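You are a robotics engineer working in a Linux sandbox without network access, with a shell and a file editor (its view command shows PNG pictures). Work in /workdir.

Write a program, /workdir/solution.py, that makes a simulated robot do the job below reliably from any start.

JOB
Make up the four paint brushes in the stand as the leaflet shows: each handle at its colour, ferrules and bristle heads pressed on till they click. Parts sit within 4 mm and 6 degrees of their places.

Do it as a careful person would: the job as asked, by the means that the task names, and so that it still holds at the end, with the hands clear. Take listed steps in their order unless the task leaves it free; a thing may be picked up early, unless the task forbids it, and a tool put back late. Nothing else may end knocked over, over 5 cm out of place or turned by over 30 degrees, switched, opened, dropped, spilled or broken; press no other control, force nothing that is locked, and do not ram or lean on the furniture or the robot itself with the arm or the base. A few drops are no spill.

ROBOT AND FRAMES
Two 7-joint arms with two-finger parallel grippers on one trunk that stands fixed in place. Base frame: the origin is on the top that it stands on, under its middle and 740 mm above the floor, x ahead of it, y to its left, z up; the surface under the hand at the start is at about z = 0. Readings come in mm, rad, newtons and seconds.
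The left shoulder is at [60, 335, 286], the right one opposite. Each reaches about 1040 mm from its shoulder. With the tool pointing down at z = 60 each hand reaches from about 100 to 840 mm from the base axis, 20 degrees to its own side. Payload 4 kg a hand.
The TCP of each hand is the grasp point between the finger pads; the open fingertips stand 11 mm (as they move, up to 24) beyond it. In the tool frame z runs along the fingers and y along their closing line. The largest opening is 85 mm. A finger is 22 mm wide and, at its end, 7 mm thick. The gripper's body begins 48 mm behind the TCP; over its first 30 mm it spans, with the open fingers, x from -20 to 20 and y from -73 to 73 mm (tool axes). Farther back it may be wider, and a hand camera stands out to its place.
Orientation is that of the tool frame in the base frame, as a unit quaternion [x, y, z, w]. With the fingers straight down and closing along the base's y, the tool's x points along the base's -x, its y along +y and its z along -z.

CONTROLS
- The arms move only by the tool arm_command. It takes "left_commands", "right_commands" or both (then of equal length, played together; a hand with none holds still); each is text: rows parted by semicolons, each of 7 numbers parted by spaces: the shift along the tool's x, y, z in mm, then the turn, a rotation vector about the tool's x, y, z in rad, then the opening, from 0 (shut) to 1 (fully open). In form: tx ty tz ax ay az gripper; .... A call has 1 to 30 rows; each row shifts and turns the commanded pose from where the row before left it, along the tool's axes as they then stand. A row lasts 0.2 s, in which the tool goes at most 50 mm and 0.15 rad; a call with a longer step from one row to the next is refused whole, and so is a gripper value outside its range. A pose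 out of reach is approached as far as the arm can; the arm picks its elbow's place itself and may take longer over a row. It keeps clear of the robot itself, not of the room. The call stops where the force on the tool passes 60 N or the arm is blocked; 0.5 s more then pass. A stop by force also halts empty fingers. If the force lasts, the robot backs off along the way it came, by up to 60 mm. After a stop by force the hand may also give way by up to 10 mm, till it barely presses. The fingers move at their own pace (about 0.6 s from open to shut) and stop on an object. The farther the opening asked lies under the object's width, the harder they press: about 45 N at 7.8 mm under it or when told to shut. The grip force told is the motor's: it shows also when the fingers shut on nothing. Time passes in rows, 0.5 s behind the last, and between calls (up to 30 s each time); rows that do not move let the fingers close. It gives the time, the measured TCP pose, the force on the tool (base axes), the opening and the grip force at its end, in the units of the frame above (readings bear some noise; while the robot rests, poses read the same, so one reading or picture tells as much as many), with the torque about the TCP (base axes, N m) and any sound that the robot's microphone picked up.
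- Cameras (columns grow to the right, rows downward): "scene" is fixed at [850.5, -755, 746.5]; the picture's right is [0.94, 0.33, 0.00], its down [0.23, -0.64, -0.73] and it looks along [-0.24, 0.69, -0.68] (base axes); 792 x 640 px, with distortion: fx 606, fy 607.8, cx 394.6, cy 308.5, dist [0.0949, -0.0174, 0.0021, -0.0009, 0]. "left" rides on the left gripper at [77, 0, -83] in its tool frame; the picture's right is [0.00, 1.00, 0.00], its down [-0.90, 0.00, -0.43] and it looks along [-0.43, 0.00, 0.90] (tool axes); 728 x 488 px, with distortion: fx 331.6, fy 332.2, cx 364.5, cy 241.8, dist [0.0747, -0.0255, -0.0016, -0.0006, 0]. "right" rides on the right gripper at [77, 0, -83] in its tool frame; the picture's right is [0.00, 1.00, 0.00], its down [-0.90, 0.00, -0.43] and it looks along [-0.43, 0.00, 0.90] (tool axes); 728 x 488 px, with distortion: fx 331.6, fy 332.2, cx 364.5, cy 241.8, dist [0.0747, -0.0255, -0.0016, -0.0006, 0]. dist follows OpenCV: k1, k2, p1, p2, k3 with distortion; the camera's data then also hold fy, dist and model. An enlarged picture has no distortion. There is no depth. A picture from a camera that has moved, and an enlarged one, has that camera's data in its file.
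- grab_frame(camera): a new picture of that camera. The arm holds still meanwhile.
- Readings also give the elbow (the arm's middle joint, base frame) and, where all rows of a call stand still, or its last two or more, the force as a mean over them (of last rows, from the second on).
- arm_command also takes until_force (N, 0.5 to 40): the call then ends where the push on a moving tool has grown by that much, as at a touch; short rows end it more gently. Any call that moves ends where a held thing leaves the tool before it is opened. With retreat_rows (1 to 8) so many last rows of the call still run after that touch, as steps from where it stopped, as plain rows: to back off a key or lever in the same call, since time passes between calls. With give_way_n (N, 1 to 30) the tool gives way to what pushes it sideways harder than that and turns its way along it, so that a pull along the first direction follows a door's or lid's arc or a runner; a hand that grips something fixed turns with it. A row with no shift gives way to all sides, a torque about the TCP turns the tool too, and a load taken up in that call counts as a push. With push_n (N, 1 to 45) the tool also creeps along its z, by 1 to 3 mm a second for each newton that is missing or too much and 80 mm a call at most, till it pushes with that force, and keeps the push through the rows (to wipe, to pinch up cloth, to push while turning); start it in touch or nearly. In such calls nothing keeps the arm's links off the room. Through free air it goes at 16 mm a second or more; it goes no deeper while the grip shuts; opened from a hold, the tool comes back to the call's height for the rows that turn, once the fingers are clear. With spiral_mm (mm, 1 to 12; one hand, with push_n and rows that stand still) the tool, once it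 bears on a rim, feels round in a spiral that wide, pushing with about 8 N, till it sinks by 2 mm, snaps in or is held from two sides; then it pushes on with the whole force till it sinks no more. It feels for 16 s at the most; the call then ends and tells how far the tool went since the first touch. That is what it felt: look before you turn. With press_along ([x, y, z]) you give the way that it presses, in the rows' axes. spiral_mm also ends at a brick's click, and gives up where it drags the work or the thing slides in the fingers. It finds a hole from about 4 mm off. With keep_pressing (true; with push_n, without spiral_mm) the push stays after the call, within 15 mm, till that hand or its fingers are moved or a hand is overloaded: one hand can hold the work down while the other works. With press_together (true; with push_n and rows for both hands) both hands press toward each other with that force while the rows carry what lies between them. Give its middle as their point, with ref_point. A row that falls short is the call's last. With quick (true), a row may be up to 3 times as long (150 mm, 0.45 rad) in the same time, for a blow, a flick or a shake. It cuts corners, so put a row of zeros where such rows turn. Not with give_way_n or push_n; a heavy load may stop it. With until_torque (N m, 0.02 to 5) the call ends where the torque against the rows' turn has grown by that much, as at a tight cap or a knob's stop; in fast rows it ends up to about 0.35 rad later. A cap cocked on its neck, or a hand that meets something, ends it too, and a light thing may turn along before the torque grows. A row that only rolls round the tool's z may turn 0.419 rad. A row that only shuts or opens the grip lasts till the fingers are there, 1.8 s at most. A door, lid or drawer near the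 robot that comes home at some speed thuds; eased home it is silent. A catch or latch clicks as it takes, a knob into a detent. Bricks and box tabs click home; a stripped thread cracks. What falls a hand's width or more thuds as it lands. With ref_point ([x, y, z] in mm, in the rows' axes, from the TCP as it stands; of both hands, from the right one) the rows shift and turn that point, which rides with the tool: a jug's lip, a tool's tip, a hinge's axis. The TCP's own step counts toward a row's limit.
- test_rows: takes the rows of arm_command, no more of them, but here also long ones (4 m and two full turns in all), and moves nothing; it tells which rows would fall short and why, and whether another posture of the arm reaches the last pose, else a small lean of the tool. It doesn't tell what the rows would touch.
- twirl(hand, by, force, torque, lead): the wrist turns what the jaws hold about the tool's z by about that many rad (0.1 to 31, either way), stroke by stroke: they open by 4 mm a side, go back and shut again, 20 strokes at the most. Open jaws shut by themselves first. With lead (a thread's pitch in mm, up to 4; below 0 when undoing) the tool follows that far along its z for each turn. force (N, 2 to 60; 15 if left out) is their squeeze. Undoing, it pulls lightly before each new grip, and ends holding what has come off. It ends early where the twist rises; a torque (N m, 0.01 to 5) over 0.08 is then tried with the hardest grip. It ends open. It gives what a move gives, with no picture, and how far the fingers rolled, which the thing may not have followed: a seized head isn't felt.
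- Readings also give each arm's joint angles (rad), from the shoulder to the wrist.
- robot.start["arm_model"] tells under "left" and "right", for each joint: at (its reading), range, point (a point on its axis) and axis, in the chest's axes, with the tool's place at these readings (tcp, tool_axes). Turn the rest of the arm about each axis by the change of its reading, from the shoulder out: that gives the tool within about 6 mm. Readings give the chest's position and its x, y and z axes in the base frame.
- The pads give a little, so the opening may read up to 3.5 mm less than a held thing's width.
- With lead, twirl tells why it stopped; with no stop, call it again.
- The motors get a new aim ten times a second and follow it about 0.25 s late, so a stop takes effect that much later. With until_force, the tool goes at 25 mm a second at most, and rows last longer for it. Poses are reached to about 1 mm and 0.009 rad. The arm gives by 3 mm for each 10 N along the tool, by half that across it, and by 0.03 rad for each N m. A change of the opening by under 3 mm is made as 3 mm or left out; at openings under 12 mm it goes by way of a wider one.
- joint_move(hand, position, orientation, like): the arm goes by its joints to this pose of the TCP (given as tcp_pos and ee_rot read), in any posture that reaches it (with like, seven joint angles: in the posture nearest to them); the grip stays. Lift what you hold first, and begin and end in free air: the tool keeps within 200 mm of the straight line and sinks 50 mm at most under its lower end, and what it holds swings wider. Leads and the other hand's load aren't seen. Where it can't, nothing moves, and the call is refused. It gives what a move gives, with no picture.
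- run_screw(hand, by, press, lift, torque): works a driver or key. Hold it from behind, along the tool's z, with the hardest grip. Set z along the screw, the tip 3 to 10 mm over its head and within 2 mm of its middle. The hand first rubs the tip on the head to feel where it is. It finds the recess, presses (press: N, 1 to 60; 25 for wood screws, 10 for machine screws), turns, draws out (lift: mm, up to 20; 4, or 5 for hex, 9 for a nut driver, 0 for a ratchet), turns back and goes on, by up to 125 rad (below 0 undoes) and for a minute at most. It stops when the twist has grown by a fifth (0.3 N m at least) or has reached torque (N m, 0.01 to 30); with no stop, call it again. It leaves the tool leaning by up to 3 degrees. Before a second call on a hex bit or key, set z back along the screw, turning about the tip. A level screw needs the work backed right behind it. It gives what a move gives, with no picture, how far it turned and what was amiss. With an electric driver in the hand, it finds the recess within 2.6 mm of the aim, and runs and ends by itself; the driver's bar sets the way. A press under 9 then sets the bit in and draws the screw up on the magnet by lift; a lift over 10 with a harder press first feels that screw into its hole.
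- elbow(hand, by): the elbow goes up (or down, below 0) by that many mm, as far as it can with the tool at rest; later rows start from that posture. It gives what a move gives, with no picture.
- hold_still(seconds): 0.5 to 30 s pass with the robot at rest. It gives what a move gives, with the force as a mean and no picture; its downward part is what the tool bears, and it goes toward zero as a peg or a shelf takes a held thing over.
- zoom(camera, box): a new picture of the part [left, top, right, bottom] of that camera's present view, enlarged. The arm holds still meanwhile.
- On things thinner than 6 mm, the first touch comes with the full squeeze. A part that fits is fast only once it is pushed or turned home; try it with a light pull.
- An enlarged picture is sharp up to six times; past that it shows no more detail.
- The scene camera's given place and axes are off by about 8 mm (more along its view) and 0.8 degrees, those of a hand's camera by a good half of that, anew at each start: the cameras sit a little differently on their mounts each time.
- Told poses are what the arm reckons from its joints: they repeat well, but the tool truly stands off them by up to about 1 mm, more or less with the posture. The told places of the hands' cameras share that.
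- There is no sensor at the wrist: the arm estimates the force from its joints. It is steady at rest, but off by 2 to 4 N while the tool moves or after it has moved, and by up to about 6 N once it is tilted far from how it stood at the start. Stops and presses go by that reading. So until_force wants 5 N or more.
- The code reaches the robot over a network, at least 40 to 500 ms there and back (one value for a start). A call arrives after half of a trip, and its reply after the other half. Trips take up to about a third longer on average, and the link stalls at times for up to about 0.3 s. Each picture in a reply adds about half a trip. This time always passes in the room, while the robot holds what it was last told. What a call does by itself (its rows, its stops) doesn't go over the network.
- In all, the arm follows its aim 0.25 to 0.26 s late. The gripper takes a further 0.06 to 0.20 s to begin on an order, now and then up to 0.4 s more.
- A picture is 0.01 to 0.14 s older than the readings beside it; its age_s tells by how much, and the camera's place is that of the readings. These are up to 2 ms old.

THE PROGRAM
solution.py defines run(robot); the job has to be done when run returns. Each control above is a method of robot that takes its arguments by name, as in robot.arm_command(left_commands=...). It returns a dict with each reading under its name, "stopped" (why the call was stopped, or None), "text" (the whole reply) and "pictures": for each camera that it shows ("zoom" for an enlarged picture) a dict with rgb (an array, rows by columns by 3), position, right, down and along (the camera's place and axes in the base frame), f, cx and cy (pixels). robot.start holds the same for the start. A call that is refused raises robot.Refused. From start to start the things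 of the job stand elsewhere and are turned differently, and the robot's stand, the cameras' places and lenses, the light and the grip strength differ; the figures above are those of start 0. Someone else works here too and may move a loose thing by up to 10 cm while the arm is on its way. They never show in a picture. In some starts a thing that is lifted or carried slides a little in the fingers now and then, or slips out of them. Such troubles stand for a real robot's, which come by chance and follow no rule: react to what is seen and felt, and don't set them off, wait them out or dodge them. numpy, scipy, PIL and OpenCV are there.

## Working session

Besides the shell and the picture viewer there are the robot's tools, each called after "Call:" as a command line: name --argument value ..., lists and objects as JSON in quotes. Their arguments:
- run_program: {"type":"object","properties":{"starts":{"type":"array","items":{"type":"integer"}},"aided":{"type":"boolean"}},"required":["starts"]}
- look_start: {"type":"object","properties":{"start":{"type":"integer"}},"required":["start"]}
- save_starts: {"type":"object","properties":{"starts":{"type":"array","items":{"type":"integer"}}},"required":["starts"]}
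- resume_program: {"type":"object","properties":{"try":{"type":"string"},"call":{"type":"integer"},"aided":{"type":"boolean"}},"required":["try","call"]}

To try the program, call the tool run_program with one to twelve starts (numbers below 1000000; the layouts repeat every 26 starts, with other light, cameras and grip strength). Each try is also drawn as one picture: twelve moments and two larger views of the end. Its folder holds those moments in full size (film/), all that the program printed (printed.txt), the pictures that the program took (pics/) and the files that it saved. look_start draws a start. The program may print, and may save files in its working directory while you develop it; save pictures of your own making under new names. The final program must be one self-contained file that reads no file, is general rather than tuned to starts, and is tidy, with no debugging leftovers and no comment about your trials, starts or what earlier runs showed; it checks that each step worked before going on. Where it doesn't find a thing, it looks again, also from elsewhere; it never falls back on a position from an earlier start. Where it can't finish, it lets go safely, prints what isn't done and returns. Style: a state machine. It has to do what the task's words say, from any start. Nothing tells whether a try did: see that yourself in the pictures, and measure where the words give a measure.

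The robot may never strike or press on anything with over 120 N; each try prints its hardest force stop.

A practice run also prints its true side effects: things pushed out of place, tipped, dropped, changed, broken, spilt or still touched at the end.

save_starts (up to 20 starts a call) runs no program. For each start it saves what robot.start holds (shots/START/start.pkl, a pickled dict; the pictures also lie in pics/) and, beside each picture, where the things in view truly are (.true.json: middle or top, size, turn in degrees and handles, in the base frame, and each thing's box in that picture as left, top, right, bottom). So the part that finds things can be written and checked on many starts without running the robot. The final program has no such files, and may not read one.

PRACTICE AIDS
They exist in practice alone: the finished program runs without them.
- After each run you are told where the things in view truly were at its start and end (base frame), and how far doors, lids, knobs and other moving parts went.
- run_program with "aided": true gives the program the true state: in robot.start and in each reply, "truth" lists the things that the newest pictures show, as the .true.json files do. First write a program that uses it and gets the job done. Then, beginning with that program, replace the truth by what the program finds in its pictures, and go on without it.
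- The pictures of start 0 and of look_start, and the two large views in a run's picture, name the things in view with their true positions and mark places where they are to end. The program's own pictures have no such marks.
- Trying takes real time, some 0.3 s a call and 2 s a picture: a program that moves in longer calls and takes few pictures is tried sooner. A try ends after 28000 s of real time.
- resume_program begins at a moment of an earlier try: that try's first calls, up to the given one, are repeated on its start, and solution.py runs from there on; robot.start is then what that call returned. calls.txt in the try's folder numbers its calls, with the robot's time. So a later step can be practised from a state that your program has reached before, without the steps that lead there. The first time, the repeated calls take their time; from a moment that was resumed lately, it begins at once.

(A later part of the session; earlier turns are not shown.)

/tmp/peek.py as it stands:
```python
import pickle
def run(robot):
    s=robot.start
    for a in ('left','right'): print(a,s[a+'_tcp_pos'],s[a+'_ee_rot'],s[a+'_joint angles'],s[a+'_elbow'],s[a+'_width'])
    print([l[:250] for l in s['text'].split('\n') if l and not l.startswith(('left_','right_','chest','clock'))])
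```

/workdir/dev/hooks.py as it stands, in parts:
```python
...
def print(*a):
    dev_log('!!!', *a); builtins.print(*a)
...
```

Call:
resume_program --try "042_start89" --call 94

```text
start 89: the program ran to its end; ended at 226 s after 0 calls; force stops 0; side effects: br handle wide is still touched; picture: runs/044_start89/film.png
truly, at the start (base frame, mm): blue brush handle middle [217.0, -181.0, 17.0], turned 45.0 degrees; orange brush handle middle [291.0, -107.0, 17.0], turned 45.0 degrees; yellow brush handle middle [652.0, 253.0, 17.0], turned 45.0 degrees; red brush handle middle [715.0, 317.0, 17.0], turned 45.0 degrees; double tin ferrule middle [281.0, -332.0, 18.0], turned 148.0 degrees; twin bristle head middle [631.0, -46.0, 15.0], turned 127.0 degrees; twin bristle head middle [623.0, 92.0, 15.0], turned 59.0 degrees; wide tin ferrule middle [423.0, -221.0, 18.0], turned 57.0 degrees; wide bristle head middle [713.0, 101.0, 44.0], turned 45.0 degrees; medium tin ferrule middle [533.0, -170.0, 18.0], turned -113.0 degrees; medium bristle head middle [774.0, 162.0, 44.0], turned 45.0 degrees; narrow tin ferrule middle [583.0, -85.0, 18.0], turned -85.0 degrees; narrow bristle head middle [822.0, 209.0, 44.0], turned 45.0 degrees; brush leaflet middle [366.0, 340.0, 133.0], turned 50.0 degrees; brush stand middle [472.0, 72.0, 40.0], turned 45.0 degrees; brush job board middle [508.0, 37.0, 9.0], turned 45.0 degrees
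truly, at the end (base frame, mm): blue brush handle middle [217.0, -181.0, 17.0], turned 45.0 degrees; orange brush handle middle [451.0, -133.0, 104.0], turned 158.0 degrees; yellow brush handle middle [652.0, 253.0, 17.0], turned 45.0 degrees; red brush handle middle [715.0, 317.0, 17.0], turned 45.0 degrees; double tin ferrule middle [281.0, -332.0, 18.0], turned 148.0 degrees; twin bristle head middle [631.0, -46.0, 15.0], turned 127.0 degrees; twin bristle head middle [623.0, 92.0, 15.0], turned 59.0 degrees; wide tin ferrule middle [423.0, -221.0, 18.0], turned 57.0 degrees; wide bristle head middle [713.0, 101.0, 44.0], turned 45.0 degrees; medium tin ferrule middle [533.0, -170.0, 18.0], turned -113.0 degrees; medium bristle head middle [774.0, 162.0, 44.0], turned 45.0 degrees; narrow tin ferrule middle [583.0, -85.0, 18.0], turned -85.0 degrees; narrow bristle head middle [822.0, 209.0, 44.0], turned 45.0 degrees; brush job board middle [508.0, 37.0, 9.0], turned 45.0 degrees; brush stand middle [472.0, 72.0, 40.0], turned 45.0 degrees; brush leaflet middle [366.0, 340.0, 133.0], turned 50.0 degrees
left [436.4, 282.2, 385.5] [0.636, 0.752, -0.109, 0.13] [0.229, 0.115, 0.442, 1.548, -0.391, 1.508, -1.497] [111.0, 324.2, 703.1] 38.8
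right [429.4, -184.0, 159.4] [0.904, -0.179, 0.076, -0.382] [2.349, -0.524, 2.464, 2.358, -1.203, 0.501, 0.937] [216.7, -466.0, 651.9] 16.7
["left joints allow a turn about the tool's z of: [4.538, -1.571]"]
```

Call:
resume_program --try "042_start89" --call 96

```text
start 89: the program ran to its end; ended at 231 s after 0 calls; force stops 0; side effects: br handle wide is still touched; picture: runs/045_start89/film.png
truly, at the start (base frame, mm): blue brush handle middle [217.0, -181.0, 17.0], turned 45.0 degrees; orange brush handle middle [291.0, -107.0, 17.0], turned 45.0 degrees; yellow brush handle middle [652.0, 253.0, 17.0], turned 45.0 degrees; red brush handle middle [715.0, 317.0, 17.0], turned 45.0 degrees; double tin ferrule middle [281.0, -332.0, 18.0], turned 148.0 degrees; twin bristle head middle [631.0, -46.0, 15.0], turned 127.0 degrees; twin bristle head middle [623.0, 92.0, 15.0], turned 59.0 degrees; wide tin ferrule middle [423.0, -221.0, 18.0], turned 57.0 degrees; wide bristle head middle [713.0, 101.0, 44.0], turned 45.0 degrees; medium tin ferrule middle [533.0, -170.0, 18.0], turned -113.0 degrees; medium bristle head middle [774.0, 162.0, 44.0], turned 45.0 degrees; narrow tin ferrule middle [583.0, -85.0, 18.0], turned -85.0 degrees; narrow bristle head middle [822.0, 209.0, 44.0], turned 45.0 degrees; brush leaflet middle [366.0, 340.0, 133.0], turned 50.0 degrees; brush stand middle [472.0, 72.0, 40.0], turned 45.0 degrees; brush job board middle [508.0, 37.0, 9.0], turned 45.0 degrees
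truly, at the end (base frame, mm): blue brush handle middle [217.0, -181.0, 17.0], turned 45.0 degrees; orange brush handle middle [480.0, 29.0, 177.0], turned -141.0 degrees; yellow brush handle middle [652.0, 253.0, 17.0], turned 45.0 degrees; red brush handle middle [715.0, 317.0, 17.0], turned 45.0 degrees; double tin ferrule middle [281.0, -332.0, 18.0], turned 148.0 degrees; twin bristle head middle [631.0, -46.0, 15.0], turned 127.0 degrees; twin bristle head middle [623.0, 92.0, 15.0], turned 59.0 degrees; wide tin ferrule middle [423.0, -221.0, 18.0], turned 57.0 degrees; wide bristle head middle [713.0, 101.0, 44.0], turned 45.0 degrees; medium tin ferrule middle [533.0, -170.0, 18.0], turned -113.0 degrees; medium bristle head middle [774.0, 162.0, 44.0], turned 45.0 degrees; narrow tin ferrule middle [583.0, -85.0, 18.0], turned -85.0 degrees; narrow bristle head middle [822.0, 209.0, 44.0], turned 45.0 degrees; brush stand middle [472.0, 72.0, 40.0], turned 45.0 degrees; brush job board middle [508.0, 37.0, 9.0], turned 45.0 degrees; brush leaflet middle [366.0, 340.0, 133.0], turned 50.0 degrees
left [436.6, 281.8, 385.2] [0.637, 0.752, -0.11, 0.13] [0.229, 0.117, 0.442, 1.548, -0.393, 1.508, -1.497] [112.0, 324.2, 703.1] 38.8
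right [494.4, 9.9, 252.1] [0.932, 0.327, -0.051, -0.147] [3.061, -1.037, 1.667, 1.189, 0.759, 1.546, -0.452] [418.7, -346.0, 504.9] 16.7
['right hand out of reach, approached as far as the arm can: row 1']
```

```bash
cd /workdir && cp solution.py /tmp/peek.py; cp final_v42.py solution.py
```

```text
(no output)
```

```bash
cd /workdir && python - <<'EOF'
import glob,numpy as np
H=[];ex=[]
for f in sorted(glob.glob('runs/0[23]*/trace.txt')):
    if int(f[5:8])<24: continue
    prev={}
    for l in open(f):
        q=eval(l.split(' q ')[1]);n=int(l.split()[0]);a=l.split()[1]
        if n>6:
            H.append((abs(q[2]),q[1]))
            if abs(q[2])>1.25 and prev.get(a) and abs(prev[a][2])<=1.25: ex.append((f[5:-10],n,a,prev[a][:3],q[:3],l.split(']')[0].split()[-1]))
        prev[a]=q
H=np.array(H);print(len(H),np.histogram(H[:,0],[0,.5,.8,1,1.25,1.57,2,3.2])[0],'small q2',np.histogram(H[abs(H[:,1])<.4,0],[0,.5,.8,1,1.25,1.57,2,3.2])[0])
for e in ex[:25]: print(*e)
print(len(ex))
EOF
cp /tmp/peek.py solution.py
```

```text
25501 [23624  1762   103     9     3     0     0] small q2 [4042  515   25    6    3    0    0]
026_start1039 172 l [0.36, -0.36, 0.39] [0.15, 0.13, 1.33] 387.6
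031_start1013 168 l [0.4, -0.37, 0.4] [0.12, 0.12, 1.31] 386.1
2
```

Call:
resume_program --try "042_start89" --call 83

```text
start 89: the program ran to its end; ended at 207 s after 0 calls; force stops 0; side effects: br handle wide is still touched; picture: runs/046_start89/film.png
truly, at the start (base frame, mm): blue brush handle middle [217.0, -181.0, 17.0], turned 45.0 degrees; orange brush handle middle [291.0, -107.0, 17.0], turned 45.0 degrees; yellow brush handle middle [652.0, 253.0, 17.0], turned 45.0 degrees; red brush handle middle [715.0, 317.0, 17.0], turned 45.0 degrees; double tin ferrule middle [281.0, -332.0, 18.0], turned 148.0 degrees; twin bristle head middle [631.0, -46.0, 15.0], turned 127.0 degrees; twin bristle head middle [623.0, 92.0, 15.0], turned 59.0 degrees; wide tin ferrule middle [423.0, -221.0, 18.0], turned 57.0 degrees; wide bristle head middle [713.0, 101.0, 44.0], turned 45.0 degrees; medium tin ferrule middle [533.0, -170.0, 18.0], turned -113.0 degrees; medium bristle head middle [774.0, 162.0, 44.0], turned 45.0 degrees; narrow tin ferrule middle [583.0, -85.0, 18.0], turned -85.0 degrees; narrow bristle head middle [822.0, 209.0, 44.0], turned 45.0 degrees; brush leaflet middle [366.0, 340.0, 133.0], turned 50.0 degrees; brush stand middle [472.0, 72.0, 40.0], turned 45.0 degrees; brush job board middle [508.0, 37.0, 9.0], turned 45.0 degrees
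truly, at the end (base frame, mm): blue brush handle middle [217.0, -181.0, 17.0], turned 45.0 degrees; orange brush handle middle [451.0, -133.0, 104.0], turned 158.0 degrees; yellow brush handle middle [652.0, 253.0, 17.0], turned 45.0 degrees; red brush handle middle [715.0, 317.0, 17.0], turned 45.0 degrees; double tin ferrule middle [281.0, -332.0, 18.0], turned 148.0 degrees; twin bristle head middle [631.0, -46.0, 15.0], turned 127.0 degrees; twin bristle head middle [623.0, 92.0, 15.0], turned 59.0 degrees; wide tin ferrule middle [423.0, -221.0, 18.0], turned 57.0 degrees; wide bristle head middle [713.0, 101.0, 44.0], turned 45.0 degrees; medium tin ferrule middle [533.0, -170.0, 18.0], turned -113.0 degrees; medium bristle head middle [774.0, 162.0, 44.0], turned 45.0 degrees; narrow tin ferrule middle [583.0, -85.0, 18.0], turned -85.0 degrees; narrow bristle head middle [822.0, 209.0, 44.0], turned 45.0 degrees; brush job board middle [508.0, 37.0, 9.0], turned 45.0 degrees; brush stand middle [472.0, 72.0, 40.0], turned 45.0 degrees; brush leaflet middle [366.0, 340.0, 133.0], turned 50.0 degrees
left [464.9, -98.8, 90.8] [0.767, 0.515, -0.317, 0.214] [0.456, 0.902, 0.042, 1.52, -1.04, 1.007, -0.89] [359.0, 189.2, 546.1] 27.0
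right [353.8, -195.2, 280.8] [0.86, -0.38, -0.064, -0.333] [1.438, -0.332, 1.408, 2.231, -0.466, 0.845, -0.55] [52.7, -461.0, 685.9] 30.8
["right joints allow a turn about the tool's z of: [2.793, -5.76]"]
```

Call:
resume_program --try "042_start89" --call 84

```text
start 89: the program ran to its end; ended at 208 s after 0 calls; force stops 0; side effects: br handle wide is still touched; picture: runs/047_start89/film.png
truly, at the start (base frame, mm): blue brush handle middle [217.0, -181.0, 17.0], turned 45.0 degrees; orange brush handle middle [291.0, -107.0, 17.0], turned 45.0 degrees; yellow brush handle middle [652.0, 253.0, 17.0], turned 45.0 degrees; red brush handle middle [715.0, 317.0, 17.0], turned 45.0 degrees; double tin ferrule middle [281.0, -332.0, 18.0], turned 148.0 degrees; twin bristle head middle [631.0, -46.0, 15.0], turned 127.0 degrees; twin bristle head middle [623.0, 92.0, 15.0], turned 59.0 degrees; wide tin ferrule middle [423.0, -221.0, 18.0], turned 57.0 degrees; wide bristle head middle [713.0, 101.0, 44.0], turned 45.0 degrees; medium tin ferrule middle [533.0, -170.0, 18.0], turned -113.0 degrees; medium bristle head middle [774.0, 162.0, 44.0], turned 45.0 degrees; narrow tin ferrule middle [583.0, -85.0, 18.0], turned -85.0 degrees; narrow bristle head middle [822.0, 209.0, 44.0], turned 45.0 degrees; brush leaflet middle [366.0, 340.0, 133.0], turned 50.0 degrees; brush stand middle [472.0, 72.0, 40.0], turned 45.0 degrees; brush job board middle [508.0, 37.0, 9.0], turned 45.0 degrees
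truly, at the end (base frame, mm): blue brush handle middle [217.0, -181.0, 17.0], turned 45.0 degrees; orange brush handle middle [451.0, -133.0, 104.0], turned 158.0 degrees; yellow brush handle middle [652.0, 253.0, 17.0], turned 45.0 degrees; red brush handle middle [715.0, 317.0, 17.0], turned 45.0 degrees; double tin ferrule middle [281.0, -332.0, 18.0], turned 148.0 degrees; twin bristle head middle [631.0, -46.0, 15.0], turned 127.0 degrees; twin bristle head middle [623.0, 92.0, 15.0], turned 59.0 degrees; wide tin ferrule middle [423.0, -221.0, 18.0], turned 57.0 degrees; wide bristle head middle [713.0, 101.0, 44.0], turned 45.0 degrees; medium tin ferrule middle [533.0, -170.0, 18.0], turned -113.0 degrees; medium bristle head middle [774.0, 162.0, 44.0], turned 45.0 degrees; narrow tin ferrule middle [583.0, -85.0, 18.0], turned -85.0 degrees; narrow bristle head middle [822.0, 209.0, 44.0], turned 45.0 degrees; brush job board middle [508.0, 37.0, 9.0], turned 45.0 degrees; brush stand middle [472.0, 72.0, 40.0], turned 45.0 degrees; brush leaflet middle [366.0, 340.0, 133.0], turned 50.0 degrees
left [464.7, -98.7, 90.6] [0.767, 0.514, -0.318, 0.214] [0.456, 0.902, 0.042, 1.522, -1.04, 1.007, -0.89] [359.0, 189.2, 546.1] 27.0
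right [354.2, -195.4, 281.8] [0.86, -0.381, -0.064, -0.333] [1.267, -0.143, 1.41, 2.227, -0.672, 0.991, -0.293] [53.7, -384.0, 702.9] 30.8
[]
```

```bash
cd /workdir && cp final_v42.py solution.py
```

```text
(no output)
```

```bash
cd /workdir && ls && wc -l src/*.py && md5sum solution.py final_v42.py && cat src/d_arm.py
```

```text
all.txt
build.py
dev
ed.py
final_v28.py
final_v33.py
final_v42.py
lg.sh
m1.png
m2.png
mont.py
o1.txt
o2.txt
pics
runs
shots
show.py
show2.py
solution.py
src
src_v14
src_v25
src_v29
src_v33
src_v35
src_v42
start0
trc.sh
   164 src/a_geometry.py
   277 src/b_shapes.py
   489 src/c_vision.py
   291 src/d_arm.py
   271 src/e_bench.py
   442 src/f_planner.py
   463 src/g_machine.py
  2397 total
59621b1899d30616e817dca6c74aa95e  solution.py
59621b1899d30616e817dca6c74aa95e  final_v42.py
# ---------------------------------------------------------------- the arms

class Trouble(Exception):
    """A step did not work; the state machine makes things safe and tries again."""


class NoWay(Trouble):
    """An arm cannot get to a pose; it has not moved."""


class Bump(Trouble):
    """An arm was stopped where the way should have been free."""


class Chain:
    """The kinematics of one arm."""

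    SWIVELS = np.radians(np.arange(-50, 51, 10))

    def __init__(self, model, chest):
        self.points, self.axes = [], []
        undo = chest
        for point, axis, angle in zip(model["point"], model["axis"], model["at"]):
            axis = unit(np.array(axis))
            self.points.append(moved(undo, point))
            self.axes.append(undo[:3, :3] @ axis)
            undo = undo @ self.about(np.array(point), axis, -angle)
        self.zero = undo @ pose(np.array(model["tool_axes"]).T, model["tcp"])
        self.signs = np.sign([axis[1] + axis[2] for axis in self.axes])
        self.limits = np.array(model["range"])
        self.shoulder = np.r_[self.points[0][:2], self.points[1][2]]
        self.upper, self.fore, self.hand = np.diff([self.points[k][2] for k in (1, 3, 5)] + [self.zero[2, 3]])

    @staticmethod
    def about(point, axis, angle):
        spin = rotation(axis * angle)
        return pose(spin, point - spin @ point)

    def forward(self, joints):
        """The tool's pose and the elbow's place."""
        total = np.eye(4)
        for k in range(7):
            if k == 3:
                elbow = moved(total, self.points[3])
            total = total @ self.about(self.points[k], self.axes[k], joints[k])
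        return total @ self.zero, elbow

    def links(self, tool, elbow):
        """Boxes round the upper arm and the forearm."""
        wrist = moved(tool, -self.hand * Z)
        boxes = Boxes.of()
        for a, b in ((self.shoulder + 0.3 * (elbow - self.shoulder), elbow), (elbow, wrist)):
            boxes += Boxes.of((-46, 46, -46, 46, -40, norm(b - a) + 40)).at(frame(b - a, cross(b - a, Z + 0.01), a))
        return boxes

    def posture(self, tool):
        """(cost, joints) of the easiest elbow-up posture that gives this pose, or None."""
        to_wrist = moved(tool, -self.hand * Z) - self.shoulder
        cosine = (to_wrist @ to_wrist - self.upper ** 2 - self.fore ** 2) / (2 * self.upper * self.fore)
        if not np.cos(self.limits[3, 1] - 0.06) < cosine < np.cos(0.3):
            return None
        bend, line = np.arccos(cosine), unit(to_wrist)
        up = unit(Z - line * line[2])
        out = np.outer(np.cos(self.SWIVELS), up) + np.outer(np.sin(self.SWIVELS), cross(line, up))
        raised = np.arctan2(self.fore * np.sin(bend), self.upper + self.fore * cosine)
        z, y = line * np.cos(raised) + out * np.sin(raised), cross(out, line)
        upper = np.stack([cross(y, z), y, z], axis=2)
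        wrist = (upper @ rotation(bend * Y)).transpose(0, 2, 1) @ tool[:3, :3] @ self.zero[:3, :3].T
        ahead, back = self.euler(upper, 1), self.euler(upper, -1)
        shoulder = np.where(np.abs(ahead[:, 2:]) < np.pi / 2, ahead, back)
        joints = np.column_stack([shoulder, np.full(len(out), bend), self.euler(wrist, 1)]) * self.signs
        room = np.delete(np.minimum(joints - self.limits[:, 0], self.limits[:, 1] - joints), 3, axis=1).min(1)
        cost = (np.abs(self.SWIVELS) + 3 * np.maximum(0, 0.4 - room) + 3 * np.maximum(0, 0.5 - joints[:, 5])
                + 3 * max(0, 0.6 - bend, bend - 2.3) + np.maximum(0, np.abs(joints[:, 4]) - 1.5)
                + 0.1 * np.abs(joints[:, 6]))
        cost[(room < 0.08) | (joints[:, 5] < 0.2) | (np.abs(joints[:, 4]) > 2.3)] = np.inf
        best = cost.argmin()
        return (cost[best], joints[best]) if np.isfinite(cost[best]) else None

    @staticmethod
    def unflipped(joints):
        """The same posture, with the shoulder's angles on their usual side."""
        if abs(joints[2]) < np.pi / 2:
            return joints
        return joints * (1, -1, 1, 1, 1, 1, 1) - np.pi * np.sign(joints) * (1, 0, 1, 0, 0, 0, 0)

    @staticmethod
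    def euler(turns, branch):
        """Angles about z, y and z again."""
        return np.column_stack([np.arctan2(branch * turns[:, 1, 2], branch * turns[:, 0, 2]),
                                branch * np.arccos(np.clip(turns[:, 2, 2], -1, 1)),
                                np.arctan2(branch * turns[:, 2, 1], -branch * turns[:, 2, 0])])


FULL_OPENING, LONGEST_SLIDE = 85.0, 37.0


def tip_reach(opening):
    """How far the fingertips stand beyond the TCP."""
    return np.sqrt(57.5 ** 2 - (opening / 2 - 5.5) ** 2) - 33


@lru_cache(maxsize=None)
def finger_boxes(opening):
    tip, pad = tip_reach(opening), opening / 2
    pieces = ((11, 7, 38, 0), (9, 13, 40, 6), (15, 31, 64, 36))
    return Boxes.of(*[(-half, half, side * pad, side * (pad + thick), tip - rear, tip - front)
                      for side in (-1, 1) for half, thick, rear, front in pieces])


HAND_BODY = Boxes.of((-20, 20, -73, 73, -92, -44), (-38, 38, -42, 42, -140, -72), (-43, 43, -43, 43, -350, -140),
                     (-58, -35, -17, 17, -130, -78), (66, 104, -14, 14, -120, -74), (35, 76, -46, 46, -168, -118))


def hand_boxes(opening):
    return finger_boxes(round(opening)) + HAND_BODY


def squared(shape, grip):
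    """A part's pose in the tool frame once the pads have centred it and turned it square to them."""
    middle = moved(grip, shape.height / 2 * Z)
    closing = max((*grip[:3, :3].T, *-grip[:3, :3].T), key=lambda axis: axis[1])
    return shift(*middle * (1, 0, 1)) @ turn_onto(closing, Y) @ shift(*-middle) @ grip


class Arm:
    """One arm with its gripper: its readings and its plain moves.

    grip is the load's pose in the tool frame; way_out leads back to free air from a tight spot.
    It is wary after it has bumped into something.
    """

    def __init__(self, robot, name):
        start = robot.start
        self.robot, self.name = robot, name
        self.side = 1 if name == "left" else -1
        self.chain = Chain(start["arm_model"][name], pose(np.array(start["chest axes"]).T, start["chest position"]))
        self.load = self.grip = self.way_out = None
        self.parked = self.clicked = self.wary = False
        self.read(start)
        self.asked = FULL_OPENING
        self.camera = Camera(robot, name, self)

    def read(self, reply):
        """Take over the readings of a reply; the load rides along."""
        get = lambda key: reply[f"{self.name}_{key}"]
        self.tool = pose(Rotation.from_quat(get("ee_rot")).as_matrix(), get("tcp_pos"))
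        self.joints, self.elbow = np.array(get("joint angles")), np.array(get("elbow"))
        self.force, self.opening = np.array(get("contact_force")), get("width")
        self.clicked |= any(sound in reply["text"].partition("heard:")[2] for sound in ("snap", "click"))
        if self.load:
            self.load.pose = self.tool @ self.grip
        dev_reply(self, reply)  #DEV
        return reply

    def boxes(self):
        return hand_boxes(self.opening).at(self.tool) + self.chain.links(self.tool, self.elbow)

    def loaded_hand(self):
        """The hand and what it holds, in the tool frame."""
        return hand_boxes(self.opening) + (self.load.shape.body.at(self.grip) if self.load else Boxes.of())

    def own_blockers(self):
        """The pieces of the hand that its own camera has in front of it."""
        return (finger_boxes(int(self.opening + 1.5)) + Boxes.of((-20, 20, -73, 73, -92, -44))).at(self.tool)

    def send(self, steps, **options):
        """Play rows, in as many calls as they need; returns the last reply."""
        for first in range(0, len(steps), 30):
            rows = (" ".join(f"{value:.5f}" for value in (*step, self.asked / FULL_OPENING))
                    for step in steps[first:first + 30])
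            reply = self.read(self.robot.arm_command(**{f"{self.name}_commands": ";".join(rows)}, **options))
            if reply["stopped"]:
                break
        if self.load and "left the tool" in str(reply["stopped"]):
            self.read(self.robot.hold_still(seconds=1))
        if self.load and self.opening < 4:
            raise Trouble(f"the {self.load.name} slipped out of the {self.name} hand")
        return reply

    def steps_along(self, poses, pace):
        """Rows from the present pose through the given ones, easing in and out."""
        poses = [self.tool, *poses]
        legs = [to_step(inv(a) @ b) for a, b in zip(poses, poses[1:])]
        marks = np.cumsum([0] + [max(norm(leg[:3]) / pace, norm(leg[3:]) / 0.14, 1e-6) for leg in legs])
        count = int(np.ceil(marks[-1] + 1.2)) if marks[-1] > 0.2 else 1
        speeds = np.ones(count)
        speeds[0], speeds[-1] = 0.5, 0.3
        places = np.interp(np.cumsum(speeds) / speeds.sum() * marks[-1], marks, np.arange(len(poses)))
        legs_at = np.minimum(places.astype(int), len(legs) - 1)
        way = [self.tool] + [poses[k] @ from_step(legs[k] * (place - k)) for k, place in zip(legs_at, places)]
        return [to_step(inv(a) @ b) for a, b in zip(way, way[1:])]

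    def move(self, *poses, pace=45.0):
        """Go through free air by way of these poses; if wary, slowly and no farther than to a touch."""
        options = {"until_force": 18} if self.wary else {}
        reply = self.send(self.steps_along(poses, pace) + [np.zeros(6)], **options)
        if reply["stopped"]:
            self.wary = True
            raise Bump(f"the {self.name} arm was stopped: {reply['stopped']}")

    def raise_elbow(self):
        """The elbow sinks aside as the wrist turns; bring it back up to where the plans have it."""
        posture = self.chain.posture(self.tool)
        sunk = self.chain.forward(posture[1])[1][2] - self.elbow[2] if posture else 0
        if sunk > 12:
            before = self.tool, self.elbow  #DEV
            self.read(self.robot.elbow(hand=self.name, by=float(sunk)))
            dev_log("   elbow", sunk, self.elbow - before[1], distance(before[0], self.tool))  #DEV

    def settle(self, goal, tolerance=0.8):
        """Go to a nearby pose and trim what is left over."""
        for _ in range(3):
            left = to_step(inv(self.tool) @ goal)
            if norm(left[:3]) < tolerance and norm(left[3:]) < tolerance / 80:
                return
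            self.move(goal, pace=25.0)
        if norm(self.tool[:3, 3] - goal[:3, 3]) > 3:
            raise Trouble(f"the {self.name} hand did not get to its place")

    def feel(self, goal, force, pace=5.0):
        """Go straight toward a pose until something is touched; returns the distance left."""
        self.send(self.steps_along([goal], pace), until_force=force)
        return norm(goal[:3, 3] - self.tool[:3, 3])

    @property
    def down(self):
        return -self.tool[2, :3]

    def push(self, force, step=np.zeros(6), **options):
        self.send([step / 3] * 3 + [np.zeros(6)] * 4, push_n=force, press_along=self.down.tolist(), **options)

    def press_home(self, floor):
        """Press down by stages until it clicks or the fingertips sink to the floor's height, and ease off again.

        The arm bends aside under the push, which is made up for.
        """
        def may_press():
            return not self.clicked and moved(self.tool, tip_reach(self.opening) * Z)[2] > floor

        start, down, trim, bend = self.tool, self.down, np.zeros(6), np.zeros(6)
        for force in (16, 26, 36, 45, 45):
            if may_press():
                self.push(force, -bend * force - trim)
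                trim, off = -bend * force, to_step(inv(start) @ self.tool)
                off[:3] -= down * (off[:3] @ down)
                bend = (off - trim) / force
                dev_log("press", force, self.force, self.clicked, (self.tool - start)[:3, 3], np.degrees(off[3:]))  #DEV
        for _ in range(6):
            if may_press() and 30 < self.force[2] < 52:
                self.move(shift(z=-2) @ self.tool)
                dev_log("harder", self.force, self.clicked)  #DEV
        if self.force[2] > 10:
            self.push(6, -trim)
            dev_log("eased", self.force, (self.tool - start)[:3, 3])  #DEV

    def set_jaws(self, opening):
        opening = float(np.clip(opening, 0, FULL_OPENING))
        if opening != self.asked or abs(opening - self.opening) > 3:
            self.asked = opening
            self.send([np.zeros(6)])

    def take(self, part, width):
        self.set_jaws(0)
        if not -4 < self.opening - width < 2.5:
            raise Trouble(f"the {self.name} hand shut to {self.opening:.0f} mm on the {part.name}, not {width:.0f}")
        self.load, self.grip = part, squared(part.shape, inv(self.tool) @ part.pose)

    def carrying(self, place):
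        """The tool's pose that puts the load at this one."""
        return place @ inv(self.grip)

    def back_out(self):
        goal, self.way_out = self.way_out, None
        if goal is not None:
            self.move(goal, pace=20.0)

    def release(self, opening):
        self.load = None
        self.set_jaws(opening)

    def take_posture(self, goal, joints):
        """Go to a pose in the given posture, if the arm finds a way of its own."""
        try:
            self.read(self.robot.joint_move(hand=self.name, position=goal[:3, 3].tolist(), like=joints.tolist(),
                                            orientation=Rotation.from_matrix(goal[:3, :3]).as_quat().tolist()))
        except self.robot.Refused:
            return False
        return True
```

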